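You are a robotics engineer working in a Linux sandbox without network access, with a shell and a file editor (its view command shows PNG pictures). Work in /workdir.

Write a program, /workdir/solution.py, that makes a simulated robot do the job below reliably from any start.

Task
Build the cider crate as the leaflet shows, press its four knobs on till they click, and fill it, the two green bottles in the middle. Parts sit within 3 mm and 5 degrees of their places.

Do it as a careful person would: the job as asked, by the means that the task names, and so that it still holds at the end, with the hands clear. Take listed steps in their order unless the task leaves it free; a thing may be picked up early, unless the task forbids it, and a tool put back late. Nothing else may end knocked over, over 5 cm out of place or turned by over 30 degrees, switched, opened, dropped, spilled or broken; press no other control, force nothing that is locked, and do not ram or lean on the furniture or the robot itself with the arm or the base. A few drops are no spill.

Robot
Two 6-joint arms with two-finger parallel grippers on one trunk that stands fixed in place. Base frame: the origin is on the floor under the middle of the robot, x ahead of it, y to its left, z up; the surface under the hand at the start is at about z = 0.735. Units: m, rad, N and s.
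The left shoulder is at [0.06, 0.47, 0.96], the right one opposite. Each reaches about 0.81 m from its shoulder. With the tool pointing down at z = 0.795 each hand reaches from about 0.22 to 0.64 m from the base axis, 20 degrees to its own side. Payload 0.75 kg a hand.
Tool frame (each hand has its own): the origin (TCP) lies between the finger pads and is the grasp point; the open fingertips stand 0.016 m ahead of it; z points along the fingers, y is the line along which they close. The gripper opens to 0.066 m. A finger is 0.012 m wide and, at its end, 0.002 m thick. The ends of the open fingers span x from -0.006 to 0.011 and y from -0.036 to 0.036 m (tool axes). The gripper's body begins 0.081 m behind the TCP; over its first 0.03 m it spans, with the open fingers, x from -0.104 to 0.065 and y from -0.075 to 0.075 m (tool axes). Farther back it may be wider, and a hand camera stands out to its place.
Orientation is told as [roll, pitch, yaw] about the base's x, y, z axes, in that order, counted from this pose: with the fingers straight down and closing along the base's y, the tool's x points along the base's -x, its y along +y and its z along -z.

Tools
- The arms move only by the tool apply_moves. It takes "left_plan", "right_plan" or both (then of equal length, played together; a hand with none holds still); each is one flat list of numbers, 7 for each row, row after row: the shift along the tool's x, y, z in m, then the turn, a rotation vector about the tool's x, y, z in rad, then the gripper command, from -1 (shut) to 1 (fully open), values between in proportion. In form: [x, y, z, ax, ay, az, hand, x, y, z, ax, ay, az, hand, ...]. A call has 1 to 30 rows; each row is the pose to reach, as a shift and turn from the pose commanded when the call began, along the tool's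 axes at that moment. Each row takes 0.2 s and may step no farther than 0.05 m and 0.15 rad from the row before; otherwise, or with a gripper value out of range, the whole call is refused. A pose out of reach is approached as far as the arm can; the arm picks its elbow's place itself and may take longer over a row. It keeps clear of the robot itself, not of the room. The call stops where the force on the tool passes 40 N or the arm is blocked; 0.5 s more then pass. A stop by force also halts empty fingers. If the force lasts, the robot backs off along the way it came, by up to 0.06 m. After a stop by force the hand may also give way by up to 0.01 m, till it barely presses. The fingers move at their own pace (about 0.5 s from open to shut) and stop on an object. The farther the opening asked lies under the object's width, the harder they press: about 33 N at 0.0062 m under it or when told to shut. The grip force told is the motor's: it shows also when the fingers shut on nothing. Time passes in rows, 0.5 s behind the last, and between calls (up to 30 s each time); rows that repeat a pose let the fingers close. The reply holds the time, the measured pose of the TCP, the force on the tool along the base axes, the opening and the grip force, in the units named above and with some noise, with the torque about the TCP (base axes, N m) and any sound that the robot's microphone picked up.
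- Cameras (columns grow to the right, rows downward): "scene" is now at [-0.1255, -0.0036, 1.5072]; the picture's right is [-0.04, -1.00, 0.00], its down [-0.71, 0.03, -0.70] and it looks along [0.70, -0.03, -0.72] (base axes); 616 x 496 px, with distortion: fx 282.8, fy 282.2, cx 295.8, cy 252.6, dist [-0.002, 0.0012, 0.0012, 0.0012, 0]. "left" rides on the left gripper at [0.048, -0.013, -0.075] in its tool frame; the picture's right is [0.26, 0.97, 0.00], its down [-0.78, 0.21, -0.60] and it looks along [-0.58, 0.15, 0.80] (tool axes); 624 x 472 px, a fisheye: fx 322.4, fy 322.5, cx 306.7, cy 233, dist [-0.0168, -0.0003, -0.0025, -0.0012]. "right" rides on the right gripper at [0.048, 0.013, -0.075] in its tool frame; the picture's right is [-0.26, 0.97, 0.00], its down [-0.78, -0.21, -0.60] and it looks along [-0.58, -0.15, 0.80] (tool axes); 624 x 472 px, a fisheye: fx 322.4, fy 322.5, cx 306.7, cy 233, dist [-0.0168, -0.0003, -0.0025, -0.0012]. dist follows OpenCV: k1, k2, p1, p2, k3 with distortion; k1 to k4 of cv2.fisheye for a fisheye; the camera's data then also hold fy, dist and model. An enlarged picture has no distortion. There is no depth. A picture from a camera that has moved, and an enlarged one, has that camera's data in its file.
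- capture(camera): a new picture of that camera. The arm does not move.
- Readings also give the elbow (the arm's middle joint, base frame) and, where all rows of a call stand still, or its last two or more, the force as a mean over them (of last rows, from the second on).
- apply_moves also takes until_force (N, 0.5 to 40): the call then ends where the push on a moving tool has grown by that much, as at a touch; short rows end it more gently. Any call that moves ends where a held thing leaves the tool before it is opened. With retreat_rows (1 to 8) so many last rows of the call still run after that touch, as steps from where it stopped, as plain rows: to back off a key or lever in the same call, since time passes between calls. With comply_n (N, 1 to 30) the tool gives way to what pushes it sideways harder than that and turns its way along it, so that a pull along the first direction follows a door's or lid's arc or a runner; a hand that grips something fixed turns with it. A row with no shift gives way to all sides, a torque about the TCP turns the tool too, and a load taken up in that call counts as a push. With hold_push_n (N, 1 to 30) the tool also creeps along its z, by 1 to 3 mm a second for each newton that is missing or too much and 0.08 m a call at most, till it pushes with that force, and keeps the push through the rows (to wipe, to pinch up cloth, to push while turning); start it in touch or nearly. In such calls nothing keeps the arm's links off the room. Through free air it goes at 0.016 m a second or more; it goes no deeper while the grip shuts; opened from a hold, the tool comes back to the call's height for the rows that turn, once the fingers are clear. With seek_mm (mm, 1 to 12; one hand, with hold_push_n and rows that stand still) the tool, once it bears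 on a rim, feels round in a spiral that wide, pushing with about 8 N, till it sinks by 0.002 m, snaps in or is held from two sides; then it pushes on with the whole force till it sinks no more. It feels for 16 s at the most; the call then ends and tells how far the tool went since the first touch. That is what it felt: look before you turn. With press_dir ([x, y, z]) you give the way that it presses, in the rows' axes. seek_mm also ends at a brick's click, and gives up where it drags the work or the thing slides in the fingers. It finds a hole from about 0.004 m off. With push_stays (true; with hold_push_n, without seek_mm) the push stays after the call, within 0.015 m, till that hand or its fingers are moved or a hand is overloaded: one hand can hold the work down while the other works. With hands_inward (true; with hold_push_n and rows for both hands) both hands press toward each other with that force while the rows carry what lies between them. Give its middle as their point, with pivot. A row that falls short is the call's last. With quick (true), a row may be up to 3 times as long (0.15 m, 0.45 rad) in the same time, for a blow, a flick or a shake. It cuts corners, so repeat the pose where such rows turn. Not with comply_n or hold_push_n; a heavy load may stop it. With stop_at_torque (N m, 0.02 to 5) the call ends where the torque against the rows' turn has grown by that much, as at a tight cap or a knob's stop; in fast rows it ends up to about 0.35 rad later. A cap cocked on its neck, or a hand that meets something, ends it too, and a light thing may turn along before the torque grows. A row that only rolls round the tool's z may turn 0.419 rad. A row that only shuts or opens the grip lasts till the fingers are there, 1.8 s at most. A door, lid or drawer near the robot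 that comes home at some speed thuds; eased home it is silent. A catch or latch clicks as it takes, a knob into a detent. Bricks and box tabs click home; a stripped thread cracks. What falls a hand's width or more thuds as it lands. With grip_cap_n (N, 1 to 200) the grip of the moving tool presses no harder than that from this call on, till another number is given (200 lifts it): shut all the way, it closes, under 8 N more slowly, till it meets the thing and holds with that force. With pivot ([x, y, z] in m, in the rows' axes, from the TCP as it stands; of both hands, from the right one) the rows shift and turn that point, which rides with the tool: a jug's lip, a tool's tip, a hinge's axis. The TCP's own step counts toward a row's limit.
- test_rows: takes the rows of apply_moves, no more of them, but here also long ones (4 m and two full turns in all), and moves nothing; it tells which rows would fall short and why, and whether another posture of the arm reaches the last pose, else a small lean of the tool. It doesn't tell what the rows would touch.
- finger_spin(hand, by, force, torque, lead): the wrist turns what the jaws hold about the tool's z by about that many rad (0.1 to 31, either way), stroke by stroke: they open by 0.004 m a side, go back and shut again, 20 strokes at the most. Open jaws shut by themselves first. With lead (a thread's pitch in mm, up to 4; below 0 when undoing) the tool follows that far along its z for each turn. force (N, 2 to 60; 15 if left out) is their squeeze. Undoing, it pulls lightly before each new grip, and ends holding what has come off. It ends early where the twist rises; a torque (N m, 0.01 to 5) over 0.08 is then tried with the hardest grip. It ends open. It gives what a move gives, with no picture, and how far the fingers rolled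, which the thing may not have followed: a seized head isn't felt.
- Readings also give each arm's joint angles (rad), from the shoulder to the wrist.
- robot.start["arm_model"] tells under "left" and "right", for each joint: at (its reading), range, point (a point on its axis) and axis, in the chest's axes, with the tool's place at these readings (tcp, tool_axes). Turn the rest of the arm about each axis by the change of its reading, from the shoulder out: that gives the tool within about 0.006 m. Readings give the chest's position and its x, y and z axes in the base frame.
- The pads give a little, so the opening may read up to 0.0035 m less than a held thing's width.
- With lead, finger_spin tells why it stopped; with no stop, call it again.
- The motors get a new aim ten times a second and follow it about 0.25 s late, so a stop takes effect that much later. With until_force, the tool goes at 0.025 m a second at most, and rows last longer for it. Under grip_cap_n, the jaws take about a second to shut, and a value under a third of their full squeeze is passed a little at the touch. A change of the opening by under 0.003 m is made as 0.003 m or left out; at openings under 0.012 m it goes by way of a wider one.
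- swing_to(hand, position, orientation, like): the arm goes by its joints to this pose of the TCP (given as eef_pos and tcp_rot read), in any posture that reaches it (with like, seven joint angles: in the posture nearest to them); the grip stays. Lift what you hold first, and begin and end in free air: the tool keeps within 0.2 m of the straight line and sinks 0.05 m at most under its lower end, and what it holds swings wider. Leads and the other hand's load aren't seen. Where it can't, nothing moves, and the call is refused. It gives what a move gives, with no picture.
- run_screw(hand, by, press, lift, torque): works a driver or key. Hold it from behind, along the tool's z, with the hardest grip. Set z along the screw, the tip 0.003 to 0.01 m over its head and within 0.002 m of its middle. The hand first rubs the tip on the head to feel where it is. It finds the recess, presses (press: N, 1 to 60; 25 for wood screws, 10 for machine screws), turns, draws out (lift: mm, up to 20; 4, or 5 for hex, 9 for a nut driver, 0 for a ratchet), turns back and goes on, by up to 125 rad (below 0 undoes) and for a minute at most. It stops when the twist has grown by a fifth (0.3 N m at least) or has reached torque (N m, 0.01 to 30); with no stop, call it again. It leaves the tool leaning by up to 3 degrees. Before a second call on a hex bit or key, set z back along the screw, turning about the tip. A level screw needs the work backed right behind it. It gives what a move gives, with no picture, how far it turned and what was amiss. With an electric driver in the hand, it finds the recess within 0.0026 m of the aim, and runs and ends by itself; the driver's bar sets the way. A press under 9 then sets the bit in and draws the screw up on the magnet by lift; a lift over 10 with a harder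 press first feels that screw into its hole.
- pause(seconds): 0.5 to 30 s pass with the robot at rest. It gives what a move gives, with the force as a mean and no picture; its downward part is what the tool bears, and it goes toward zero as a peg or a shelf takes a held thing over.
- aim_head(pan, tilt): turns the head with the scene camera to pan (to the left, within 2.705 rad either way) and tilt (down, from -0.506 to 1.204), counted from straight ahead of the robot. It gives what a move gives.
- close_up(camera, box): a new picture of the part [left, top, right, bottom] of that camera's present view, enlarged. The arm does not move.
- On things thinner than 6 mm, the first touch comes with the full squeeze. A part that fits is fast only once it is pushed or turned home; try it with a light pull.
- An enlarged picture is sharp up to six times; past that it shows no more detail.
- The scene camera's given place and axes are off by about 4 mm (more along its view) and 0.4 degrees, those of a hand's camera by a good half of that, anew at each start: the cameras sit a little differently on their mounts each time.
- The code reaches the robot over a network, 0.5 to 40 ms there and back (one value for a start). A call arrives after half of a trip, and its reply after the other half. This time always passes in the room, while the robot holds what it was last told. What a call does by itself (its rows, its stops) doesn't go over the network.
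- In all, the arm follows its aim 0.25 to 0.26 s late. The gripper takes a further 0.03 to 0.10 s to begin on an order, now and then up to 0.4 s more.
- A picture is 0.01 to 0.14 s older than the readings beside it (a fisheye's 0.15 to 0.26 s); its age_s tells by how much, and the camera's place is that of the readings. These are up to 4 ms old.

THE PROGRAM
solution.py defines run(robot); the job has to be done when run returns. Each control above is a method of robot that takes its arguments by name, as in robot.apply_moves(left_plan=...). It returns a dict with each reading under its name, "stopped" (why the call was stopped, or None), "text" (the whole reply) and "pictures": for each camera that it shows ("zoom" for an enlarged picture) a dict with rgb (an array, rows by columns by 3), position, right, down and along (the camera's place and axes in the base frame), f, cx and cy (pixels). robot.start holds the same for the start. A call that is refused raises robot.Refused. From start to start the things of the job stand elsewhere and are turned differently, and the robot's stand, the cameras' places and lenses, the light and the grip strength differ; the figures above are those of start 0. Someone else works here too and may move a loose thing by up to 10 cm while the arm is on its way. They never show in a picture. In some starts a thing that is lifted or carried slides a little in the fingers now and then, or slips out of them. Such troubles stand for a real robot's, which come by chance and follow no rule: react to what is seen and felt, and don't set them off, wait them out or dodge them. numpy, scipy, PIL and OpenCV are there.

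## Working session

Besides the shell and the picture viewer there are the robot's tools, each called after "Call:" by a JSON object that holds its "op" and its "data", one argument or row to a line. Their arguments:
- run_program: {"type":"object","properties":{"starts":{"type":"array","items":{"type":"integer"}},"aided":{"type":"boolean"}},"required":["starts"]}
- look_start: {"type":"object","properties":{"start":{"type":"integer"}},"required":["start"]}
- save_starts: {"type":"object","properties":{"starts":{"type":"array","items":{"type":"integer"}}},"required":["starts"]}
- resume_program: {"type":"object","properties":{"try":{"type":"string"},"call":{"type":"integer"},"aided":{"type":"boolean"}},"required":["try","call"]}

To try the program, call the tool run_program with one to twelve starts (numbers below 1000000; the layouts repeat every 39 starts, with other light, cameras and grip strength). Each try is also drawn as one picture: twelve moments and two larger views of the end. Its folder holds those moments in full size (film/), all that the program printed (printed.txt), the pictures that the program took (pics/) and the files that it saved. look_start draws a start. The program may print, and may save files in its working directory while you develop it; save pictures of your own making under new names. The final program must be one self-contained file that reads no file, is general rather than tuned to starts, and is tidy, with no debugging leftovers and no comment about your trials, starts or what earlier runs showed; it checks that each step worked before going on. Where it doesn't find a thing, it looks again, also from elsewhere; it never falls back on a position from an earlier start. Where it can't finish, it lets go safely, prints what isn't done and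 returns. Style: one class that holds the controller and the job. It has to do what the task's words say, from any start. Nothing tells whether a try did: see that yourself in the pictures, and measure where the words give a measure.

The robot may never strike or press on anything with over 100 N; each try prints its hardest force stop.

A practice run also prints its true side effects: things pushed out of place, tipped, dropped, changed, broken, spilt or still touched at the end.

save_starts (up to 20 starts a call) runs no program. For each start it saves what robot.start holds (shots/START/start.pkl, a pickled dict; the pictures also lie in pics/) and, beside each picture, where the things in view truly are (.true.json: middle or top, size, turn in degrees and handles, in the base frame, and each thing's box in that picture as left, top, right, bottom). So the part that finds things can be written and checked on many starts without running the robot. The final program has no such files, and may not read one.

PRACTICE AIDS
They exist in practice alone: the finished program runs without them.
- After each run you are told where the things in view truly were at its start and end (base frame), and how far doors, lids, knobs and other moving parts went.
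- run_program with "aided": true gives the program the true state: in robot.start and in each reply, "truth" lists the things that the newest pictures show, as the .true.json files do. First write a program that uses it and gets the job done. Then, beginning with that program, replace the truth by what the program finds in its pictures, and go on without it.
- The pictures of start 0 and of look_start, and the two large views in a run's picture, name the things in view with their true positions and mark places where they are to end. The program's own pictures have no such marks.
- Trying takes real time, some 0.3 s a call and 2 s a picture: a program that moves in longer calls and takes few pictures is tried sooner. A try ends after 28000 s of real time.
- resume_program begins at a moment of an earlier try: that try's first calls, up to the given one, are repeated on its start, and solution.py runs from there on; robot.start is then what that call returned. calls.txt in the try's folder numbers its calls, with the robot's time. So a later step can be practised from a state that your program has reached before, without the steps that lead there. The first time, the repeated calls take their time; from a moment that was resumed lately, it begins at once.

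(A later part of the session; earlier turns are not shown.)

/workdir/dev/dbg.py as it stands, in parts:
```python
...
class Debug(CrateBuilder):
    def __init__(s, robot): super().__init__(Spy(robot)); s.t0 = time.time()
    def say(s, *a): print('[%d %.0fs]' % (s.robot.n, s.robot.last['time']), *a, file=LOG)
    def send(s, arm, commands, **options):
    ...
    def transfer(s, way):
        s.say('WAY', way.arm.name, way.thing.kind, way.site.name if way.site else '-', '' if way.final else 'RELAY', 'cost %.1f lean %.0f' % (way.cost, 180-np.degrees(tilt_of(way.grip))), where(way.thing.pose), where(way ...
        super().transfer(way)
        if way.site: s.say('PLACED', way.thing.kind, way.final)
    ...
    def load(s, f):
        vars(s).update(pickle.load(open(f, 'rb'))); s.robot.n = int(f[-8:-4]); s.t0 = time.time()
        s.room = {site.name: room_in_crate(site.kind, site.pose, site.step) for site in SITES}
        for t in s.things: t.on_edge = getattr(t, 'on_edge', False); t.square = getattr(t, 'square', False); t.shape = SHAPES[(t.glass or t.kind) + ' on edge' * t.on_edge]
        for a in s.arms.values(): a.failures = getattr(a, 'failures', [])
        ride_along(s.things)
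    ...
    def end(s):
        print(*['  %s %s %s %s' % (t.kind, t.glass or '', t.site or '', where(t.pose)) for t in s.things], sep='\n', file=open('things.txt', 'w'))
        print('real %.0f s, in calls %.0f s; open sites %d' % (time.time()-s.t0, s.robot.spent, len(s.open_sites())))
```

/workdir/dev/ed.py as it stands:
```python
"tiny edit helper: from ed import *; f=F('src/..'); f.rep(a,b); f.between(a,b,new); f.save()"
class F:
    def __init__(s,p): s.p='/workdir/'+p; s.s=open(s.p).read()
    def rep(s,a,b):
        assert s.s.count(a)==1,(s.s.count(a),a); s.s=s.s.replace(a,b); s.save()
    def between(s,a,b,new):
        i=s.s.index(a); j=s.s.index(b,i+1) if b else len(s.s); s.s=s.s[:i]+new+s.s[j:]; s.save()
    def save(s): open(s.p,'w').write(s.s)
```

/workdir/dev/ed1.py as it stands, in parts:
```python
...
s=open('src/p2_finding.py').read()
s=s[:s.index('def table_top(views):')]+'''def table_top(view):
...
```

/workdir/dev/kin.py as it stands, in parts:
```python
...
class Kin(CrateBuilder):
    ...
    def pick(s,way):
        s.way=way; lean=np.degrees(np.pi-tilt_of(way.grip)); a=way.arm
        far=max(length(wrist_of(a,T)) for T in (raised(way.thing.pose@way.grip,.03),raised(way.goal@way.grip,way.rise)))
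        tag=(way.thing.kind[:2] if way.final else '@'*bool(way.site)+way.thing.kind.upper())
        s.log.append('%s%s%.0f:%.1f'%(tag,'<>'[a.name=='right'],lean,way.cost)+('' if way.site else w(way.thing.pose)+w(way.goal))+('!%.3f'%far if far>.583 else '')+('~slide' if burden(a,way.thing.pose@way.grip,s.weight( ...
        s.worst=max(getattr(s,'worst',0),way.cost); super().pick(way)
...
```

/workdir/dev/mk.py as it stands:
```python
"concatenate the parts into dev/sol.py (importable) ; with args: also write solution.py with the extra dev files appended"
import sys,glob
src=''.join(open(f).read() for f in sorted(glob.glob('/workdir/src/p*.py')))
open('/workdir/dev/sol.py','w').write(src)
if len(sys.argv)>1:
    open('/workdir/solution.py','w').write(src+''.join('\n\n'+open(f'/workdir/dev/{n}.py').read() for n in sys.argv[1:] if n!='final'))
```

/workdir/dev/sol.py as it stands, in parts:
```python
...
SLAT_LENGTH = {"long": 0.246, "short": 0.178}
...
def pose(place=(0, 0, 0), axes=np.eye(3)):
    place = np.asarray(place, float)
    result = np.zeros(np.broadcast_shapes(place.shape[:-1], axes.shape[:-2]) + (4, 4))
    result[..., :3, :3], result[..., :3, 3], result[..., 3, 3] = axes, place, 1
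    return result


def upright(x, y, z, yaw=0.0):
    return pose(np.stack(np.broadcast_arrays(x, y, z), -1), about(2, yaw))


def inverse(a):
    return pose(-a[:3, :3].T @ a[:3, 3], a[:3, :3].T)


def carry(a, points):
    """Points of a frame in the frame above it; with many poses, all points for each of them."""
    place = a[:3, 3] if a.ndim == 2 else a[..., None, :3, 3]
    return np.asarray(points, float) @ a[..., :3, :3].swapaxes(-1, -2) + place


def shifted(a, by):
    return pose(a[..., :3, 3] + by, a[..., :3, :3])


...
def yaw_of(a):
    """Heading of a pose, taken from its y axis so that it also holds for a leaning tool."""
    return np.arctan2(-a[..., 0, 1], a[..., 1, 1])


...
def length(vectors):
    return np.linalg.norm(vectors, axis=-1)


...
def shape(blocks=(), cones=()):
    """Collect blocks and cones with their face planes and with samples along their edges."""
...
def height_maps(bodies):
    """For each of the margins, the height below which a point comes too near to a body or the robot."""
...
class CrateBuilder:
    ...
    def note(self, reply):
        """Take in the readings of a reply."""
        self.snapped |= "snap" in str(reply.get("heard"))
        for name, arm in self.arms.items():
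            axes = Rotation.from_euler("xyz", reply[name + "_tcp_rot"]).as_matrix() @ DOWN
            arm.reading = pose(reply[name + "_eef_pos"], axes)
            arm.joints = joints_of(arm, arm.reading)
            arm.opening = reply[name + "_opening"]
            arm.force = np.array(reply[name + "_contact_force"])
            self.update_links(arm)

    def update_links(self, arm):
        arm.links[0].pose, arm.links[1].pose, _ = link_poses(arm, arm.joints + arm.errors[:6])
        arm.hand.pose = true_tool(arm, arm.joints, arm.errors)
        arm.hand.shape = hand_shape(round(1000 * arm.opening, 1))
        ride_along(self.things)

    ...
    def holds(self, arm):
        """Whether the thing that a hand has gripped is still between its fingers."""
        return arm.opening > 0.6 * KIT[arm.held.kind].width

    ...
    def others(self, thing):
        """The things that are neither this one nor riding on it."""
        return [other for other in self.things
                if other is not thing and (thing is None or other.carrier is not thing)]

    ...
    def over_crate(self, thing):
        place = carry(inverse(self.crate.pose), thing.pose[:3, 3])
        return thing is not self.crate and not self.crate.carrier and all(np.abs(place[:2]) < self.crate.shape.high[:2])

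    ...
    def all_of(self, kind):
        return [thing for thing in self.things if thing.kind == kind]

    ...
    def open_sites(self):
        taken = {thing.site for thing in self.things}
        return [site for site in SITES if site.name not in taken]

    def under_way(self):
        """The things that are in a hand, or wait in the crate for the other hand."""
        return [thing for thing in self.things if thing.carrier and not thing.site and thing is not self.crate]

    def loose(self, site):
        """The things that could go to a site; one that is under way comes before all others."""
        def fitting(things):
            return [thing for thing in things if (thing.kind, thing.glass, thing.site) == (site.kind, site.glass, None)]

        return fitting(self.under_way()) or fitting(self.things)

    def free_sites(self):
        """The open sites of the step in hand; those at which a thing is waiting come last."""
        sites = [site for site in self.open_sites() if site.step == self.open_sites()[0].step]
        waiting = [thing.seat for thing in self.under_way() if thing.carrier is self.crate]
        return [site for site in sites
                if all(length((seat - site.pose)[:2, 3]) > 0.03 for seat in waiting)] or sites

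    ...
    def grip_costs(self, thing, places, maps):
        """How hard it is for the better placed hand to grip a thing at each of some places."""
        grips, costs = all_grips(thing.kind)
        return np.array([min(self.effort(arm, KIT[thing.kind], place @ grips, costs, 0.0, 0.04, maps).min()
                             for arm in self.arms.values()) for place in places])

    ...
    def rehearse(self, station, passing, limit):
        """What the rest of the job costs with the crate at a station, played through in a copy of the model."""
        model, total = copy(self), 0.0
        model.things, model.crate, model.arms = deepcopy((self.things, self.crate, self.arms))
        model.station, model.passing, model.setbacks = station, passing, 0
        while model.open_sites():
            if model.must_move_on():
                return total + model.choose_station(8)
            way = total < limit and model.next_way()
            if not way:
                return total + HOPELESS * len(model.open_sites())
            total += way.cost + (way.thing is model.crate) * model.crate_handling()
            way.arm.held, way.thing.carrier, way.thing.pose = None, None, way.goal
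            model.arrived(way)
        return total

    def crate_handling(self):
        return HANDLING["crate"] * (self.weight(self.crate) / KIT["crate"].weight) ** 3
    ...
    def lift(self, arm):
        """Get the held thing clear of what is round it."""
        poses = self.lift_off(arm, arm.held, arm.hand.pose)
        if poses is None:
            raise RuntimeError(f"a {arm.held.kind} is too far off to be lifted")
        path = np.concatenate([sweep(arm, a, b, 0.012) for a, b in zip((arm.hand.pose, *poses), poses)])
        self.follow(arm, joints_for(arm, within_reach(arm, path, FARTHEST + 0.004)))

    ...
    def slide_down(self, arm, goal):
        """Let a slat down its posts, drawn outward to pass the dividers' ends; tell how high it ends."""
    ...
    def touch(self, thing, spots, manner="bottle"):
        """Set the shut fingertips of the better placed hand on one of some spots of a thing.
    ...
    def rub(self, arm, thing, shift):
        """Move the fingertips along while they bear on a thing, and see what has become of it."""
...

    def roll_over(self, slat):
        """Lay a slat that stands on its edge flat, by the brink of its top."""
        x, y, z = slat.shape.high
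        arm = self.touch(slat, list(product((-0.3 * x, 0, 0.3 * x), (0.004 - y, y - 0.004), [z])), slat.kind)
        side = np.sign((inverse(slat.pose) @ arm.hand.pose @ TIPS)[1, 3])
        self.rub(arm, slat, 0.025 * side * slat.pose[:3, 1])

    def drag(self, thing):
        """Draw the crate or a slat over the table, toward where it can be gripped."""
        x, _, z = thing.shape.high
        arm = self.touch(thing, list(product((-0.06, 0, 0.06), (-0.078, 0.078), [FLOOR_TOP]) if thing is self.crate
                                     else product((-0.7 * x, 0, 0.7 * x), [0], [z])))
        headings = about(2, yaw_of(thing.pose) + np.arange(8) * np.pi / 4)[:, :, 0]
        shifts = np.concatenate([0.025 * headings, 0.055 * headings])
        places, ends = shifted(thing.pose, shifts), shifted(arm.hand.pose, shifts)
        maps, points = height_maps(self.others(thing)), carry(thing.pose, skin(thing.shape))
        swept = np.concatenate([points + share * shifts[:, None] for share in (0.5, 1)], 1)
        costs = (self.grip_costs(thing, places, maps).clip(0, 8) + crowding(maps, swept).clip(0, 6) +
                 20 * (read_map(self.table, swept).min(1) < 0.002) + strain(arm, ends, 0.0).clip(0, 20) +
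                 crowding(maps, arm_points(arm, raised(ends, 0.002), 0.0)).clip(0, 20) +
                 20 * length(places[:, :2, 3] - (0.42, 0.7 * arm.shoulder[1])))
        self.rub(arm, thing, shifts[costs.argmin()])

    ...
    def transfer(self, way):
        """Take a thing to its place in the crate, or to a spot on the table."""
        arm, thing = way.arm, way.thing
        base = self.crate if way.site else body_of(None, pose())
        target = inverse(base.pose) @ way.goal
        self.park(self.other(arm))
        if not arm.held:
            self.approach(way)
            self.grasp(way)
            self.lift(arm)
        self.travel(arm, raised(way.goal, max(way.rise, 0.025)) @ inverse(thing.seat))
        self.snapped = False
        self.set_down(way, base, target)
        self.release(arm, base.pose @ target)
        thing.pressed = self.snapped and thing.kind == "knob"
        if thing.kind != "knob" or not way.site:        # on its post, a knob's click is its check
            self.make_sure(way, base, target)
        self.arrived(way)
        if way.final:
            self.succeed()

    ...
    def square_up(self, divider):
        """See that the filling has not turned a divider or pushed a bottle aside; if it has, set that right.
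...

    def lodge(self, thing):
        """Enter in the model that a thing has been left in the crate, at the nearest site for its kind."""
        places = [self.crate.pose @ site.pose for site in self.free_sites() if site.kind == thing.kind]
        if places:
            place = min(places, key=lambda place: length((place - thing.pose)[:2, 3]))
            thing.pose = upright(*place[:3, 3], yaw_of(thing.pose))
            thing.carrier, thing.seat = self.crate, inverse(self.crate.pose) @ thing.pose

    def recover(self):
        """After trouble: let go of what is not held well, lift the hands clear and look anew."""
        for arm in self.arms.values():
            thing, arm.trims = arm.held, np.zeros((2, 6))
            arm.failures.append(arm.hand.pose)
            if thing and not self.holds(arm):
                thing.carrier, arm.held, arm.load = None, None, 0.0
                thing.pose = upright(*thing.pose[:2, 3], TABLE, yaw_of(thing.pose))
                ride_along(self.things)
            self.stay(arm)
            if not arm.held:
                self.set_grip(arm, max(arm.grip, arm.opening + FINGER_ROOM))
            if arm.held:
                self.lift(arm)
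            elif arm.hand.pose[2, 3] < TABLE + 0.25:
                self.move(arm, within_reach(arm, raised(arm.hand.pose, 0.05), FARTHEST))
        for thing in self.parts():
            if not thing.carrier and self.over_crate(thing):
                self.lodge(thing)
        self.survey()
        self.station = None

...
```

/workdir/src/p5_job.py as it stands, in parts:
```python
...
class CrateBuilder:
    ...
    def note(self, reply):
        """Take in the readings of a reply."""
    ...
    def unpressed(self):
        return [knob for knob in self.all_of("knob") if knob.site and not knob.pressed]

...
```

```bash
cd /workdir && dev/lg 044_start231 440 472 '' 150; python - <<'EOF'
import pickle,glob
for n in (456,459,460,461,470):
    try:
        T=pickle.load(open('/workdir/runs/044_start231/truth_%04d.pkl'%n,'rb')); print(n,[(t['name'],t['centre'],t['yaw'],t['tilt']) for t in T if 'crate' in t['name'] or 'knob' in t['name']][:2])
    except Exception as e: pass
EOF
grep -n -i -E "click|snap|heard" runs/044_start231/calls.txt | head
```

```text
[440 745s] r 1 rows z 20.8 miss [0.3 0. -0.2] [0.4 -1.7 0.1] F [-0.3 -0.6 5.] open 35.9
[440 745s] lower 3 calls, ends [0.3 -0. -0.2] [3.3 -5.6 0.1]
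[442 748s] r 4 rows z 44.8 miss [-0.6 -1.1 -1.] [-4.3 2. -1.3] F [3.6 2.7 -8.3] open 20.6
[443 752s] r 17 rows z 135.3 miss [-0.6 -3.1 -1.6] [-5.4 2.6 4.3] F [-3. -8.9 1.7] open 20.6
[445 752s] look r hand [0.2 1.8 -0.5] [-3.1 1. 0.2] 36/47 0.71 all 2049/2307
[445 752s] crate [0.1 0.3 0.] [-0. -0. 1.3] sd [0.1 0.1 0.] 1030/1196 0.79
[445 752s] knob [0. 1.4 -0.3] [-3.9 1.4 0.3] sd [0.3 0.2 0.6] 25/28 0.85
[446 754s] r 1 rows z 129.5 miss [0.2 0.7 0.6] [4.4 1. 0.7] F [-2.8 -6.4 1.9] open 20.6
[447 755s] r 1 rows z 126.5 miss [0.9 2.7 1.8] [6.5 -0.7 3.9] F [1. 1. 3.4] open 20.6
[448 756s] r 1 rows z 124.7 miss [0.6 0.8 0.1] [3.1 -6.5 -5.1] F [0.4 -0.3 2.7] open 20.6
[449 757s] r 1 rows z 123.9 miss [-0.2 -0.7 -0.8] [-5.1 -2.7 -3.9] F [-2.4 -5.4 2.3] open 20.6
[450 758s] r 1 rows z 121.1 miss [-0.3 2.2 -0.7] [4.6 -0.4 6.4] F [1.9 2.5 3.5] open 20.6
[451 759s] r 1 rows z 119.9 miss [-0.4 0.9 1.2] [2.7 1.8 6.4] F [0.9 1.3 3.3] open 20.6
[452 760s] r 1 rows z 116.4 miss [-0. 0.3 0.6] [-0.2 0.1 1.7] F [-0.2 -1.7 3.5] open 20.6
[453 762s] r 1 rows z 108.2 miss [0.1 1.1 2.4] [2.9 -0.8 0.3] F [-0.3 -0.7 5.1] open 20.6
[453 762s] lower 8 calls, ends [0.1 1.1 1.4] [2.9 -0.8 0.3]
[454 763s] r 1 ROWS z 108.1 miss [0.1 0.1 -0.] [2.2 4.8 -0.1] F [-1.9 -5.4 5.5] open 20.6
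[456 766s] r 5 rows z 157.6 miss [0. 1.1 0.6] [1.2 -0.6 4.1] F [0.8 1.4 -5.7] open 35.5
[456 766s] PLACED knob False
[456 766s] WAY left knob (5, 0.11, 0.076) cost 0.7 lean 12 (0.2590 -0.0407 0.8211 -0.4) (0.4800 0.1098 0.8211 -0.4)
[458 773s] r 30 rows z 305.1 miss [1.5 1.3 -0.] [9. 2.9 1.1] F [-5.4 2.1 -2.8] open 35.5
[460 781s] l 33 rows z 158.8 miss [-1.9 1.9 1.3] [3.9 -2. 1.3] F [-5.3 16. -1.] open 50.0
[462 781s] look l hand [0.4 0.5 0.7] [-6.6 0.9 -2.] 21/27 0.74 all 2211/2520
[462 781s] crate [-0.2 -0.2 0.] [-0. -0. -1.3] sd [0.1 0.1 0.] 1182/1394 0.79
[462 781s] knob [0.3 0.4 0.2] [0. 0.3 -1.4] sd [0.4 0.2 0.6] 36/45 0.74
[463 783s] l 1 rows z 138.7 miss [-0.7 -2.5 2.7] [-13.8 -3.1 7.] F [-1.6 6.1 2.5] open 35.9
[464 784s] l 1 rows z 115.7 miss [0.7 0. -0.1] [0.9 0.5 -3.9] F [1. -3.2 4.6] open 35.9
[465 785s] l 1 rows z 107.2 miss [1.2 0.1 -1.6] [2. 0.2 5.9] F [0.5 -1. 4.5] open 35.9
[465 785s] lower 3 calls, ends [1.2 0.1 -1.6] [2. 0.2 5.9]
 ~~ call 466 heard: snap ['stopped', 'text', 'time', 'chest position', 'chest axes', 'head pan, tilt', 'heard', 'truth', 'pictures']
[467 788s] l 4 rows z 125.4 miss [0.1 3. -9.2] [16.8 14.9 1.1] F [1.9 -2.5 -12.2] open 19.3
[468 792s] l 15 rows z 135.0 miss [0.3 -1.7 0.3] [-0.3 -3.2 -7.3] F [-3.2 2.1 0.9] open 19.3
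[470 792s] look l hand [0.6 -2.3 0.3] [1.8 -1.9 1.8] 30/51 0.56 all 159/2424 REFUTED ['crate 33/1295 0.02', 'long 0/23 0.20', 'long 0/178 0.02', 'long
[470 792s] crate [-0.3 -2. -0.] [0. -0. -12.2] sd [0.8 0.8 0.] 33/1295 0.02
[470 792s] knob [0.1 -1.9 0.4] [2.1 -1.1 1.7] sd [0.9 0.4 1.1] 23/30 0.73
[470 792s] TROUBLE RuntimeError('a crate is not where it was') 
[472 795s] l 4 rows z 146.9 miss [-1.9 3.9 -12.8] [14.3 18.6 4.5] F [2.9 -1.9 -13.] open 19.3
470 [('crate floor', [0.586, 0.178, 0.801], -2.0, 7), ('crate floor', [0.586, 0.178, 0.801], -2.0, 7)]
```

```bash
cd /workdir && grep -E "WAY|TROUBLE|STATION|SURVEY|STOPPED|DRAG" runs/044_start234/log.txt | cut -c1-200 | sed 's/ tilt 0.0//g; s/0.7350 yaw//g' | tail -32; cat runs/044_start234/things.txt
```

```text
[247 403s] SURVEY head [-0.9 -0.8  1.2  5.4  4.2 -3.2] new [('short', '(0.5012 0.2338  -174.2)')] gone [('short', '(0.5235 0.2645  -179.4)')] moved [('short', [-0
[255 418s] DRAG short True (0.5009 0.2335  -174.2) [  2.5 -24.9   0. ]
[263 430s] SURVEY head [-0.9 -0.8  1.2  5.4  4.2 -3.2] new [] gone [] moved [('short', [0.5, -7.7]), ('short', [-2.8, 12.4])] missing []
[263 430s] DRAGGED False (0.5002 0.2261  -175.2) True
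[263 430s] STATION  (0.3660 0.0380  0.0) 1411.0 30 1421 1414 1713 1414 1411 1713
[263 430s] WAY left crate - RELAY cost 0.7 lean 0 (0.3324 0.0242 0.7351 yaw 90.0) (0.3660 0.0380  180.0)
[282 488s] WAY left short (1, -0.11, 0)  cost 2.9 lean 0 (0.5253 0.3174  179.9) (0.4758 0.0384 0.7490 yaw -90.0)
[313 527s] WAY left long (2, 0, -0.076)  cost 0.1 lean 0 (0.3564 0.3153  -74.6) (0.3673 0.1165 0.7670 yaw 0.4)
[316 537s] TROUBLE RuntimeError('a long is not where it was') 
[326 549s] SURVEY head [-0.  -3.2  0.3  2.7  3.3 -3.1] new [('long', '(0.3915 -0.5255  -179.9)')] gone [] moved [] missing []
[326 549s] STATION  (0.3685 0.0409  -179.5) 1400.2 30 1400 1416 1410 1414 1416 1422
[326 549s] WAY left long (2, 0, -0.076)  cost 0.1 lean 0 (0.4414 0.5770  -30.0) (0.3679 0.1169 0.7670 yaw 0.5)
[356 618s] WAY right long (2, 0, 0.076)  cost 0.1 lean 0 (0.3915 -0.5255  -179.9) (0.3695 -0.0324 0.7670 yaw -179.5)
[391 668s] TROUBLE RuntimeError('there is no way to bring a short to its place') 
[401 682s] SURVEY head [-0.  -3.2  0.3  2.7  3.3 -3.1] new [] gone [] moved [] missing []
[401 682s] STATION  (0.3699 0.0438  -179.5) 1400.0 30 1400 1420 1419 1420 1423 1414
[401 682s] TROUBLE RuntimeError('there is no way to bring a short to its place') 
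[408 715s] SURVEY head [-0.  -3.2  0.3  2.7  3.3 -3.1] new [] gone [] moved [] missing []
[408 715s] STATION  (0.3699 0.0437  -179.5) 1400.0 30 1400 1420 1419 1420 1423 1414
[408 715s] TROUBLE RuntimeError('there is no way to bring a short to its place') 
[415 748s] SURVEY head [-0.  -3.2  0.3  2.7  3.3 -3.1] new [] gone [] moved [] missing []
[415 748s] STATION  (0.3699 0.0437 0.7351 yaw -179.5) 1400.0 30 1400 1420 1419 1420 1423 1414
[415 748s] TROUBLE RuntimeError('there is no way to bring a short to its place') 
[422 781s] SURVEY head [-0.  -3.2  0.3  2.7  3.3 -3.1] new [] gone [] moved [] missing []
[422 781s] STATION  (0.3699 0.0437 0.7351 yaw -179.5) 1400.0 30 1400 1420 1419 1420 1423 1414
[422 781s] TROUBLE RuntimeError('there is no way to bring a short to its place') 
[429 814s] SURVEY head [-0.  -3.2  0.3  2.7  3.3 -3.1] new [] gone [] moved [] missing []
[429 814s] STATION  (0.3699 0.0437 0.7351 yaw -179.5) 1400.0 30 1400 1420 1419 1420 1423 1414
[429 814s] TROUBLE RuntimeError('there is no way to bring a short to its place') 
[436 848s] SURVEY head [-0.  -3.2  0.3  2.7  3.3 -3.1] new [] gone [] moved [] missing []
[436 848s] STATION  (0.3699 0.0437 0.7351 yaw -179.5) 1400.0 30 1400 1420 1419 1420 1423 1414
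[436 848s] TROUBLE RuntimeError('there is no way to bring a short to its place') 
  crate   (0.3699 0.0437 0.7351 yaw -179.5 tilt 0.0)
  long   (0.3563 0.3156 0.7350 yaw -74.7 tilt 0.0)
  long  (2, 0, -0.076) (0.3692 0.1197 0.7671 yaw 0.5 tilt 0.0)
  long   (0.3902 0.4755 0.7350 yaw -0.0 tilt 0.0)
  short  (1, -0.11, 0) (0.4799 0.0447 0.7491 yaw -89.5 tilt 0.0)
  short   (0.5380 0.2000 0.7350 yaw -173.5 tilt 0.0)
  short  (1, 0.11, 0) (0.2599 0.0428 0.7491 yaw -89.5 tilt 0.0)
  leaflet   (0.6808 -0.0869 0.7350 yaw -93.8 tilt 0.0)
  divider  (0, 0.034, 0) (0.3358 0.0424 0.7495 yaw -89.6 tilt 0.0)
  divider  (0, -0.034, 0) (0.4036 0.0434 0.7494 yaw 90.2 tilt 0.0)
  bottle green  (0.5161 -0.2916 0.7350 yaw -0.0 tilt 0.0)
  bottle brown  (0.4684 -0.1970 0.7350 yaw 0.1 tilt 0.0)
  bottle brown  (0.5848 -0.1869 0.7350 yaw -0.1 tilt 0.0)
  bottle brown  (0.4753 -0.3858 0.7350 yaw -0.0 tilt 0.0)
  bottle brown  (0.5866 -0.3943 0.7350 yaw -0.0 tilt 0.0)
  bottle green  (0.6125 -0.2966 0.7350 yaw 0.0 tilt 0.0)
  knob   (0.3792 -0.3131 0.7350 yaw -0.0 tilt 0.0)
  knob   (0.3254 -0.2952 0.7350 yaw -0.0 tilt 0.0)
  knob   (0.3036 -0.4441 0.7350 yaw 0.0 tilt 0.0)
  knob   (0.3986 -0.3580 0.7350 yaw -0.0 tilt 0.0)
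  rack   (0.3447 -0.2005 0.7350 yaw -179.9 tilt 0.0)
  short   (0.4999 0.2263 0.7350 yaw -175.2 tilt 0.0)
  long  (2, 0, 0.076) (0.3705 -0.0323 0.7671 yaw -179.5 tilt 0.0)
```

View /workdir/runs/044_start234/film.png

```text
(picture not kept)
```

```bash
cd /workdir && dev/lg 044_start234 200 264 '' 190 | grep -v "^.* look . hand.*xx" | cut -c1-200 | head -75; grep -h "~~" runs/04[234]_*/log.txt | sed 's/.*call [0-9]* //; s/\[.*//' | sort | uniq -c
```

```text
[200 345s] l 1 rows z 21.3 miss [-0.7 -0.4 0.1] [-3.6 2.7 -0.5] F [-10.6 -0.1 3.8] open 36.0
[200 345s] lower 3 calls, ends [-0.5 -0.5 0.1] [-3. 11.7 5.5]
[202 348s] l 4 rows z 41.7 miss [-1. 0.9 -4.8] [4.5 6.1 2.9] F [0.2 0. -7.3] open 21.0
[204 354s] l 24 rows z 139.8 miss [-1.4 -0.9 2.3] [-0.5 -1.8 0.] F [1.7 -1. 4.9] open 21.0
[206 354s] look l hand [-0.3 -0.5 0.7] [2.6 0.1 -1.7] 151/167 0.88 all 1802/1958
[206 354s] crate [-0.4 -0.2 0.] [-0. 0. 0.8] sd [0. 0.1 0.] 787/866 0.89
[206 354s] short [-1.1 -0.1 1.2] [2.3 -1.9 -2.7] sd [0.4 0.2 0.5] 141/149 0.93
[207 356s] l 1 rows z 128.4 miss [-1.5 -1.2 -0.6] [1.2 0.9 -4.9] F [1.5 -1.2 4.] open 21.0
[208 357s] l 1 rows z 127.4 miss [-0.6 -0.3 -1.] [-0.1 0.6 2.] F [0.6 -0.3 3.3] open 21.0
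[209 358s] l 1 rows z 125.0 miss [0.8 0.2 -0.] [0.2 1.2 6.1] F [-0.4 -0.3 3.9] open 21.0
[210 359s] l 1 rows z 123.8 miss [0.7 1. -1.] [-0.8 -2.8 -0.5] F [-0.7 1.8 1.7] open 21.0
[211 360s] l 1 rows z 123.3 miss [-0.8 -0.3 -0.5] [2. -0.8 0.4] F [2. -1.7 3.6] open 21.0
[212 362s] l 1 rows z 122.9 miss [-0.5 0.2 0.9] [-1.5 2.9 -0.] F [-0.2 -0.5 2.8] open 21.0
[213 363s] l 1 rows z 118.0 miss [-0.1 0.5 -1.] [0.4 2.7 -0.4] F [-2.9 2.9 1.5] open 21.0
[214 364s] l 1 rows z 116.3 miss [0.1 -0.1 0.3] [2.1 -4.3 -5.9] F [-2.1 0.9 2.3] open 21.0
[215 365s] l 1 rows z 106.8 miss [-0.3 -0.5 0.8] [2.5 2.7 -1.5] F [0.9 -0.5 3.5] open 21.0
[215 365s] lower 9 calls, ends [-0.4 -0.3 71.9] [2.5 2.7 -1.5]
[216 366s] l 1 rows z 99.0 miss [-1.1 -1.8 2.1] [-4.4 -0.4 -1.9] F [1.6 -3.2 4.] open 21.0
[217 367s] l 1 rows z 86.9 miss [-1.3 0.4 -0.] [-2.3 -1.7 -2.7] F [1.7 -2.4 3.8] open 20.9
[218 368s] l 1 rows z 78.7 miss [0.3 0.3 1.7] [-0.4 -0.4 -2.4] F [-0.4 -1.5 4.7] open 20.9
[219 369s] l 1 rows z 66.6 miss [0.2 0.6 -0.3] [-1. -2. -2.5] F [1.1 -2.3 4.1] open 20.9
[220 371s] l 1 rows z 56.8 miss [0.4 0.8 -0.1] [-0.6 -2. -4.] F [0.7 -2.9 3.6] open 20.9
[221 372s] l 1 rows z 46.5 miss [0.1 0.7 -0.4] [0.6 0.8 -0.6] F [1.4 -1.2 4.] open 20.9
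[222 373s] l 1 rows z 36.4 miss [-0.3 0.4 -0.6] [2.7 -0.8 4.2] F [0.6 -0.9 5.2] open 20.9
[223 374s] l 1 rows z 36.2 miss [-0.1 0.2 3.2] [1. -0.7 1.9] F [-0.7 0.6 11.4] open 20.9
[223 374s] lower 8 calls, ends [-0.1 0.2 1.1] [-0.6 -2.1 1.9]
[224 375s] l 1 ROWS z 36.1 miss [0. 0.1 -0.1] [0.1 1.9 -0.] F [1.8 -2.1 5.1] open 20.9
[226 378s] l 4 rows z 79.2 miss [0.6 1.5 -0.1] [-2.5 2.1 -2.5] F [0.2 0.5 -7.] open 35.8
[228 378s] look l hand [0. 0.5 0.2] [0.4 -0.6 0.] 25/36 0.70 all 1384/1528
[228 378s] crate [0.6 2. 0.] [0. 0. 0.2] sd [0. 0.1 0.] 722/812 0.84
[228 378s] short [0.5 2. 0.5] [0.1 -1.7 5.6] sd [0.4 0.1 0.5] 135/145 0.92
[228 378s] INSPECT short 0.17 [0.1 0. 0.5] [-0. 0.1 0.3]
[228 378s] PLACED short True
[228 378s] WAY left short - RELAY cost 11.8 lean 40 (0.5214 0.2662 -179.2) (0.5150 -0.0500 90.0)
[229 383s] l 16 rows z 66.8 miss [0. -0.3 1.] [6.3 -0.2 -10.3] F [0.6 -2.4 3.2] open 49.8
[230 383s] look l hand [1.3 0.4 -0.6] [-1.1 -0.2 2.9] 34/37 0.86 all 431/443
[230 383s] short [0.2 -0.1 0.] [0. 0. -1.4] sd [0.3 0.1 0.1] 111/111 1.00
[231 384s] l 1 rows z 43.1 miss [-0.3 2.4 -0.6] [0.2 -0.9 9.5] F [0.1 0.6 3.2] open 35.8
[232 385s] l 1 rows z 27.7 miss [-1. -0.2 -1.] [3.4 1.6 0.2] F [-0.1 -1. 4.3] open 35.8
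[233 386s] l 1 rows z 21.0 miss [-0.4 1. -0.7] [-0.8 3.1 1.6] F [-5.6 5.2 5.1] open 35.8
[233 386s] lower 3 calls, ends [-0.4 1. -0.7] [-0.8 3.1 1.6]
[235 389s] l 4 rows z 47.4 miss [0.7 -2. 1.3] [-6.5 -0.9 -2.6] F [7.6 -6.4 -9.2] open 21.0
 !! call 236 apply_moves STOPPED stopped in row 5 
[237 392s] TROUBLE RuntimeError('the left arm was stopped: stopped in row 5 
[240 396s] l 5 rows z 198.9 miss [-0.4 0.4 -1.] [3.6 -1.1 -1.2] F [1.2 -0.6 -7.] open 14.0
[244 403s] l 22 rows z 306.3 miss [0.6 -0.3 1.2] [0.4 -7.9 -2.1] F [-3.4 -0.4 -3.4] open 14.0
[247 403s] SURVEY head [-0.9 -0.8 1.2 5.4 4.2 -3.2] new [('short', '(0.5012 0.2338 -174.2)')] gone [('short', '(0.5235 0.2645 -179.4)')] moved [('short', [-0.8, -9.5]), ('short', [0.5, -5.5]
[249 414s] l 29 rows z 58.1 miss [-1.8 -1. -1.9] [-2.8 8.9 0.9] F [-10.6 6. 2.2] open 36.0
[251 414s] look l hand [0.4 -0.7 0.] [-1. -0.5 -1.1] 32/60 0.50 all 1055/1116
[251 414s] short [-0.3 -0.2 0.] [-0. -0. -0.9] sd [0.4 0.1 0.] 146/154 0.94
[252 415s] l 1 rows z 55.5 miss [1. 0.1 0.5] [2.7 -3.7 -3.2] F [-7.7 3.2 2.6] open 0.0
[253 416s] l 1 rows z 50.3 miss [0.4 -1.1 1.3] [-6.1 -2.5 -2.4] F [-4.4 2.1 3.2] open 0.0
[254 417s] l 1 rows z 44.3 miss [-0.3 0.5 0.3] [0.2 3.7 2.9] F [-7.7 3.8 1.5] open 0.0
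[255 418s] l 1 rows z 38.2 miss [0.2 0.7 0.2] [-0.3 0.2 3.4] F [-7.6 5.3 5.2] open 0.0
[255 418s] lower 4 calls, ends [0.3 0.6 0.3] [4.7 8.6 -3.6]
[255 418s] DRAG short True (0.5009 0.2335 -174.2) [2.5 -24.9 0.]
[256 420s] l 1 ROWS z 38.4 miss [0.7 -0.4 0.1] [-1.7 -4.1 0.2] F [3.2 -1.9 15.2] open 0.0 push 8
[257 422s] l 5 ROWS z 26.6 miss [-6.7 5.5 -11.8] [18.3 23.2 -3.7] F [-11.8 7.5 3.2] open 0.0 push 8
[258 423s] l 3 rows z 49.5 miss [-0.8 1. -2.1] [5.1 3.8 -1.6] F [4.7 -2.7 -7.2] open 0.0
[260 430s] l 30 rows z 307.6 miss [-2.5 0.5 2.5] [8.2 -3.3 3.2] F [8.1 1.9 3.2] open 0.0
[263 430s] SURVEY head [-0.9 -0.8 1.2 5.4 4.2 -3.2] new [] gone [] moved [('short', [0.5, -7.7]), ('short', [-2.8, 12.4])] missing []
[263 430s] DRAGGED False (0.5002 0.2261 -175.2) True
[263 430s] STATION (0.3660 0.0380 0.0) 1411.0 30 1421 1414 1713 1414 1411 1713
[263 430s] WAY left crate - RELAY cost 0.7 lean 0 (0.3324 0.0242 0.7351 90.0) (0.3660 0.0380 180.0)
    137 heard: snap 
      1 heard: thud 
```

```bash
cd /workdir && grep -n "snapped\|pressed" src/*.py dev/dbg.py dev/kin.py | cut -c1-190; sed -n '/^def body_of/,/^def hit_shape/p' src/p1_geometry.py; sed -n '/^def height_maps/,/^def skin/p' src/p3_arms.py; cat dev/kin.py; sed -n 1,12p dev/st.py
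```

```text
src/p1_geometry.py:251:                  glass=None, on_edge=False, site=None, moves=0, pressed=False, square=False)
src/p5_job.py:33:        self.snapped = False                # whether the knob in hand was heard to go home
src/p5_job.py:53:        self.snapped |= "snap" in str(reply.get("heard"))
src/p5_job.py:815:        arm.grip, self.snapped, self.fresh = 0.0, False, False
src/p5_job.py:825:                if not self.snapped and length((arm.hand.pose - start)[:3, 3]) < 0.009:
src/p5_job.py:829:        knob.pressed = self.snapped
src/p5_job.py:830:        if not knob.pressed:
src/p5_job.py:875:            thing.carrier, thing.site = self.crate, way.site.name if way.final or thing.pressed else None
src/p5_job.py:927:        self.snapped = False
src/p5_job.py:930:        thing.pressed = self.snapped and thing.kind == "knob"
src/p5_job.py:1021:    def unpressed(self):
src/p5_job.py:1022:        return [knob for knob in self.all_of("knob") if knob.site and not knob.pressed]
src/p5_job.py:1035:        if self.unpressed():
src/p5_job.py:1036:            self.press(self.unpressed()[0])
src/p5_job.py:1100:        print(f"Stopped: {trouble}. Knobs not pressed home: {len(self.unpressed())}. Not in place:",
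dev/dbg.py:65:        finally: s.say('PRESSED', s.snapped)
dev/kin.py:18:    def press(s,knob): knob.pressed=True
def body_of(form, where, kind=None):
    """A rigid body. One with a carrier rides along with it, at its seat in the carrier's frame."""
    return Record(kind=kind, shape=form, pose=where, carrier=None, seat=None,
                  glass=None, on_edge=False, site=None, moves=0, pressed=False, square=False)


def ride_along(bodies):
    for body in bodies:
        if body.carrier:
            body.pose = body.carrier.pose @ body.seat


def hit_shape(form, origin, rays):
def height_maps(bodies):
    """For each of the margins, the height below which a point comes too near to a body or the robot."""
    top = np.zeros(MAP_SIZE, np.float32)
    pieces = [PLATFORM] + [carry(body.pose, solid) for body in bodies for solid in solids(body.shape)]
    for piece in sorted(pieces, key=lambda points: points[:, 2].max()):
        cells = np.rint(16 * (piece[:, 1::-1] - MAP_CORNER[::-1]) / CELL).astype(np.int32)
        cv2.fillConvexPoly(top, cv2.convexHull(cells), piece[:, 2].max(), shift=4)
    maps = [np.maximum(top, np.float32(TABLE - 0.001))]
    for margin, more in zip(MARGINS[1:], np.diff(MARGINS)):
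        radius = round(more / CELL)
        disc = np.hypot(*np.indices((2 * radius + 1,) * 2) - radius) < radius + 0.3
        top = cv2.dilate(top, disc.astype(np.uint8))
        maps.append(np.maximum(top + np.float32(0.3 * margin), maps[0]))
    return np.array(maps)


def read_map(maps, points):
    cells = np.rint((points[..., :2] - MAP_CORNER) / CELL).astype(int)
    return maps[..., cells[..., 0].clip(0, MAP_SIZE[0] - 1), cells[..., 1].clip(0, MAP_SIZE[1] - 1)]


def crowding(maps, points):
    """Cost of how near each set of points comes to the bodies: infinite where it touches one."""
    return CROWDING[(points[..., 2] > read_map(maps, points)).all(-1).sum(0)]


def skin(form, spacing=0.012):
"planner on a layout, with perfect arms and no vision"
import sys,pickle,time; sys.path[:0]=['/workdir/dev']
from sol import *
def w(T): return '(%.3f %.3f %.0f)'%(*T[:2,3],np.degrees(yaw_of(T)))
class Kin(CrateBuilder):
    def __init__(s,n):
        st=pickle.load(open(f'/workdir/shots/{n}/start.pkl','rb')); super().__init__(Record(start=st)); s.log=[]
        L,table=pickle.load(open(f'/workdir/lay/{n}.pkl','rb')); s.table=table.astype(np.float32)
        for k,g,P in L:
            o=body_of(SHAPES[g or k],P,k); o.glass=g
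            s.things.append(o)
        s.crate=s.all_of('crate')[0]; rng=np.random.default_rng(n)
        for a in s.arms.values(): s.follow(a,[joints_for(a,s.rest_pose(a))])
    def follow(s,arm,joints,free=True,push=0):
        arm.joints=np.array(joints[-1]); arm.opening=KIT[arm.held.kind].width if arm.held else arm.grip; arm.reading=link_poses(arm,arm.joints)[2]; s.update_links(arm)
    def lower(s,arm,frame,goal,stops,span): s.follow(arm,[joints_for(arm,goal@inverse(frame))]); return 0
    def set_grip(s,arm,o): arm.grip=o; arm.opening=o or s.way.spec.width
    def press(s,knob): knob.pressed=True
    def rehearse(s,st,p,lim):
        t=time.time(); r=super().rehearse(st,p,lim); s.log.append('{%s%s=%.0f %.0fs}'%('P'*int(p),w(st),r,time.time()-t)); return r
    def look(s,arm,beliefs=(),scene=None): return Record(found={id(t):99*np.eye(3) for t in s.things},expected={id(t):99*np.eye(3) for t in s.things})
    def inspect(s,way,base,target): return 0
    def measure_held(s,arm,bases): pass
    def drag(s,t): p=t.pose; super().drag(t); s.log.append('DRAG'+t.kind+w(p)+w(t.pose))
    def survey(s): pass
    def pick(s,way):
        s.way=way; lean=np.degrees(np.pi-tilt_of(way.grip)); a=way.arm
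        far=max(length(wrist_of(a,T)) for T in (raised(way.thing.pose@way.grip,.03),raised(way.goal@way.grip,way.rise)))
        tag=(way.thing.kind[:2] if way.final else '@'*bool(way.site)+way.thing.kind.upper())
        s.log.append('%s%s%.0f:%.1f'%(tag,'<>'[a.name=='right'],lean,way.cost)+('' if way.site else w(way.thing.pose)+w(way.goal))+('!%.3f'%far if far>.583 else '')+('~slide' if burden(a,way.thing.pose@way.grip,s.weight(way.thing))>TOP_BURDEN else ''))
        s.worst=max(getattr(s,'worst',0),way.cost); super().pick(way)
if __name__=='__main__':
  for n in map(int,sys.argv[1:]):
    t=time.time(); b=Kin(n); k=0
    fails=0
    while b.open_sites() and k<60 and fails<3:
        try: b.advance(); k+=1
        except RuntimeError as e: b.log.append('DEAD '+b.open_sites()[0].kind); b.station=None; fails+=1
    if b.open_sites(): b.log.append('FAIL %d'%len(b.open_sites()))
    print(n,'%.0fs'%(time.time()-t),k,'worst %.1f'%getattr(b,'worst',0),' '.join(b.log),flush=True)
"load a saved state into the offline planner"
import sys,pickle; sys.path[:0]=['/workdir/dev']
from kin import *
import sol
def state(run,n):
    b=Kin(int(run.split('start')[1])%39); vars(b).update({k:v for k,v in pickle.load(open(f'/workdir/runs/{run}/state_{n:04d}.pkl','rb')).items() if k not in('room','table')})
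    for t in b.things: t.on_edge=getattr(t,'on_edge',False); t.shape=SHAPES[(t.glass or t.kind)+' on edge'*t.on_edge]
    for a in b.arms.values(): a.failures=getattr(a,'failures',[])
    return b
if __name__=='__main__':
    np.set_printoptions(precision=3,suppress=True,linewidth=200)
    for run,n in zip(sys.argv[1::2],sys.argv[2::2]):
```

```bash
cd /workdir && cat > /tmp/e.py <<'EOF'
import sys
sys.path.insert(0,'/workdir/dev')
from ed import *
f=F('src/p5_job.py')
f.rep('''        self.snapped = False                # whether the knob in hand was heard to go home
''','')
f.rep('''        """Take in the readings of a reply."""
        self.snapped |= "snap" in str(reply.get("heard"))
''','''        """Take in the readings of a reply. A snap comes from the knob that a hand is at."""
''')
f.rep('''            arm.force = np.array(reply[name + "_contact_force"])
            self.update_links(arm)
''','''            arm.force = np.array(reply[name + "_contact_force"])
            self.update_links(arm)
            for knob in self.all_of("knob") if "snap" in str(reply.get("heard")) else ():
                knob.pressed |= length((knob.pose - arm.hand.pose)[:3, 3]) < 0.08 and self.over_crate(knob)
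''')
f.rep("arm.grip, self.snapped, self.fresh = 0.0, False, False","arm.grip, self.fresh = 0.0, False")
f.rep("if not self.snapped and length(","if not knob.pressed and length(")
f.rep("        knob.pressed = self.snapped\n","")
f.rep("        self.snapped = False\n        self.set_down","        self.set_down")
f.rep('''        thing.pressed = self.snapped and thing.kind == "knob"\n''',"")
f.rep('''        """Get the held thing clear of what is round it."""
''','''        """Get the held thing clear of what is round it."""
        if arm.held.pressed:
            raise RuntimeError("a knob went home on the post at which it waited")
''')
f.between("    def lodge(self, thing):","    def recover(self):",'''    def lodge(self, thing):
        """Enter in the model that a thing has been left in the crate, at the nearest site for its kind."""
        thing.carrier = None
        sites = [site for site in self.free_sites() if site.kind == thing.kind]
        if sites:
            site = min(sites, key=lambda site: length((self.crate.pose @ site.pose - thing.pose)[:2, 3]))
            thing.pose = upright(*carry(self.crate.pose, site.pose[:3, 3]), yaw_of(thing.pose))
            thing.carrier, thing.seat = self.crate, inverse(self.crate.pose) @ thing.pose
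            thing.site = site.name if thing.pressed else None

''')
f.rep("if thing and not self.holds(arm):","if thing and (thing.pressed or not self.holds(arm)):")
f.rep("            if not thing.carrier and self.over_crate(thing):","            if not thing.site and (thing.pressed or not thing.carrier) and self.over_crate(thing):")
f.between("    def roll_over(self, slat):","    def drag(self, thing):",'''    def roll_over(self, slat):
        """Lay a slat that stands on its edge flat, by the brink of its top, toward its freer side."""
        (x, y, z), across = slat.shape.high, 0.025 * slat.pose[:3, 1]
        places = shifted(slat.pose, np.array([-across, across]))
        side = 2 * self.grip_costs(slat, places, height_maps(self.others(slat))).argmin() - 1
        arm = self.touch(slat, [(share * x, side * (y - 0.004), z) for share in (-0.3, 0, 0.3)], slat.kind)
        self.rub(arm, slat, side * across)

''')
f.rep('''        if not way:
            raise RuntimeError(f"there is no way to bring a {self.open_sites()[0].kind} to its place")
        self.transfer(way)
''','''        if not way:
            site = self.open_sites()[0]
            slats = [thing for thing in self.loose(site) if site.kind in SLAT_LENGTH and not thing.carrier]
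            if slats and self.setbacks:                 # they may lie too close for the fingers
                self.drag(slats[self.setbacks % len(slats)])
            raise RuntimeError(f"there was no way to bring a {site.kind} to its place")
        self.transfer(way)
''')
f=F('dev/dbg.py'); f.rep("s.say('PRESSED', s.snapped)","s.say('PRESSED', knob.pressed)")
f=F('dev/kin.py')
f.rep("    def pick(s,way):\n","    def slide_down(s,arm,goal): return 0\n    def square_up(s,d): d.square=True\n    def transfer(s,way):\n")
f.rep("super().pick(way)","super().transfer(way)")
EOF
python /tmp/e.py; python dev/mk.py; grep -n "arm.force" dev/sol.py; OMP_NUM_THREADS=1 python dev/kin.py 3 | cut -c1-700; ls runs/044_start234/state_0[23]* runs/044_start231/state_04*
```

```text
1180:            arm.force = np.array(reply[name + "_contact_force"])
3 30s 27 worst 4.5 {(0.330 0.020 90)=1718 2s} {(0.366 0.020 0)=35 5s} {(0.366 0.056 0)=136 5s} {(0.366 0.020 90)=1726 2s} LONG>10:3.2(0.340 0.013 -86)(0.540 -0.500 180) LONG>0:3.3(0.271 -0.005 -80)(0.365 -0.575 180) CRATE<42:4.3(0.512 0.004 -89)(0.366 0.020 -0) di>12:0.5 di>12:0.5 sh<0:1.2 sh<0:4.5!0.591 lo<0:0.1 lo>0:0.1 sh<0:0.5 sh<40:2.0 lo>10:0.0 lo<0:0.2 kn>42:2.5 kn>24:0.9 kn>12:0.8 kn>12:0.8 bo>52:3.2 bo>38:0.7 bo>30:0.4 bo>20:0.3 bo>20:0.4 bo>38:0.7
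runs/044_start231/state_0404.pkl
runs/044_start231/state_0432.pkl
runs/044_start231/state_0456.pkl
runs/044_start234/state_0228.pkl
runs/044_start234/state_0247.pkl
runs/044_start234/state_0263.pkl
runs/044_start234/state_0282.pkl
runs/044_start234/state_0313.pkl
runs/044_start234/state_0326.pkl
runs/044_start234/state_0356.pkl
runs/044_start234/state_0391.pkl
```

```bash
cd /workdir && cat > /tmp/e.py <<'EOF'
import sys
sys.path.insert(0,'/workdir/dev')
from ed import *
f=F('src/p5_job.py')
f.rep('''            arm.force = np.array(reply[name + "_contact_force"])\n''','')
f=F('dev/dbg.py')
f.rep("    def say(s, *a):","""    def note(s, reply):
        super().note(reply)
        for n, a in s.arms.items(): a.force = np.array(reply[n + '_contact_force'])
    def say(s, *a):""")
EOF
python /tmp/e.py; cat dev/x11.py; cat > dev/x12.py <<'EOF'
RESUME = '044_start231/state_0456.pkl'
class Part(Debug):
    def advance(s):
        if s.open_sites()[0].kind == 'bottle' and not s.unpressed(): raise SystemExit
        super().advance()
def run(robot):
    b=Part(robot)
    try:
        b.load('/workdir/runs/'+RESUME)
        b.run()
    except SystemExit: pass
    except Exception: print(traceback.format_exc()[-700:])
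    finally: b.end()
EOF
python dev/mk.py dbg x12
```

```text
def run(robot):
    b=Debug(robot)
    try:
        b.load('/workdir/runs/039_start172/state_0260.pkl')
        while b.open_sites()[0].step<5:
            try: b.advance()
            except RuntimeError as e: b.say('TROUBLE',e); b.recover()
    except Exception: print(traceback.format_exc()[-700:])
    finally: b.end()
```

Call:
{"op": "resume_program", "data": {
  "try": "044_start231",
  "call": 456,
  "aided": true
}}

```text
start 231: the program ran to its end; ended at 982 s after 147 calls; force stops 0; side effects: none; picture: runs/045_start231/film.png
truly, at the start (base frame, m): crate floor middle [0.511, 0.08, 0.785], turned -82.0 degrees; short slat middle [0.52, 0.25, 0.744], turned 0.0 degrees; long slat middle [0.287, 0.33, 0.744], turned 93.0 degrees; short slat middle [0.549, 0.304, 0.744], turned 175.0 degrees; long slat middle [0.452, 0.487, 0.744], turned -174.0 degrees; short slat middle [0.47, 0.376, 0.744], turned -2.0 degrees; long slat middle [0.315, 0.057, 0.744], turned -90.0 degrees; short slat middle [0.535, 0.429, 0.744], turned 4.0 degrees; long slat middle [0.374, 0.039, 0.744], turned -88.0 degrees; cross divider middle [0.34, -0.13, 0.773], turned 0.0 degrees; cross divider middle [0.34, -0.18, 0.773], turned 0.0 degrees; stubby cider bottle middle [0.505, -0.156, 0.82], turned -90.0 degrees; stubby apple juice bottle middle [0.492, -0.233, 0.82], turned -92.0 degrees; stubby cider bottle middle [0.466, -0.336, 0.82], turned -42.0 degrees; stubby cider bottle middle [0.6, -0.153, 0.82], turned 145.0 degrees; stubby apple juice bottle middle [0.661, -0.247, 0.82], turned -43.0 degrees
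truly, at the end (base frame, m): crate floor middle [0.37, 0.034, 0.785], turned -1.0 degrees; short slat middle [0.259, 0.035, 0.794], turned -91.0 degrees; long slat middle [0.368, -0.042, 0.812], turned 179.0 degrees; short slat middle [0.48, 0.034, 0.794], turned 89.0 degrees; long slat middle [0.371, 0.111, 0.776], turned 179.0 degrees; short slat middle [0.48, 0.033, 0.758], turned 89.0 degrees; long slat middle [0.37, 0.111, 0.812], turned -1.0 degrees; short slat middle [0.259, 0.035, 0.758], turned -90.0 degrees; long slat middle [0.369, -0.042, 0.776], turned -1.0 degrees; cross divider middle [0.336, 0.035, 0.779], turned 89.0 degrees; cross divider middle [0.404, 0.034, 0.779], turned 89.0 degrees; stubby cider bottle middle [0.505, -0.156, 0.82], turned -90.0 degrees; stubby apple juice bottle middle [0.492, -0.233, 0.82], turned -92.0 degrees; stubby cider bottle middle [0.466, -0.336, 0.82], turned -42.0 degrees; stubby cider bottle middle [0.6, -0.153, 0.82], turned 145.0 degrees; stubby apple juice bottle middle [0.661, -0.247, 0.82], turned -43.0 degrees
real 342 s, in calls 332 s; open sites 6
```

```bash
cd /workdir && cat > dev/x12.py <<'EOF'
RESUME = '044_start231/state_0456.pkl'
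class Part(Debug):
    first = True
    def advance(s):
        if s.first:
            s.first = False; s.note(s.robot.start); arm = s.arms['left']; knob = s.under_way()[0]; print('pressed', knob.pressed)
            arm.grip = 0.0; knob.carrier, knob.seat = arm.hand, inverse(arm.hand.pose) @ knob.pose; arm.held = knob; s.lift(arm)
        if s.open_sites()[0].kind == 'bottle' and not s.unpressed(): print([(k.site, k.pressed) for k in s.all_of('knob')]); raise SystemExit
        super().advance()
def run(robot):
    b=Part(robot)
    try:
        b.load('/workdir/runs/'+RESUME)
        b.run()
    except SystemExit: pass
    except Exception: print(traceback.format_exc()[-700:])
    finally: b.end()
EOF
python dev/mk.py dbg x12
```

```text
(no output)
```

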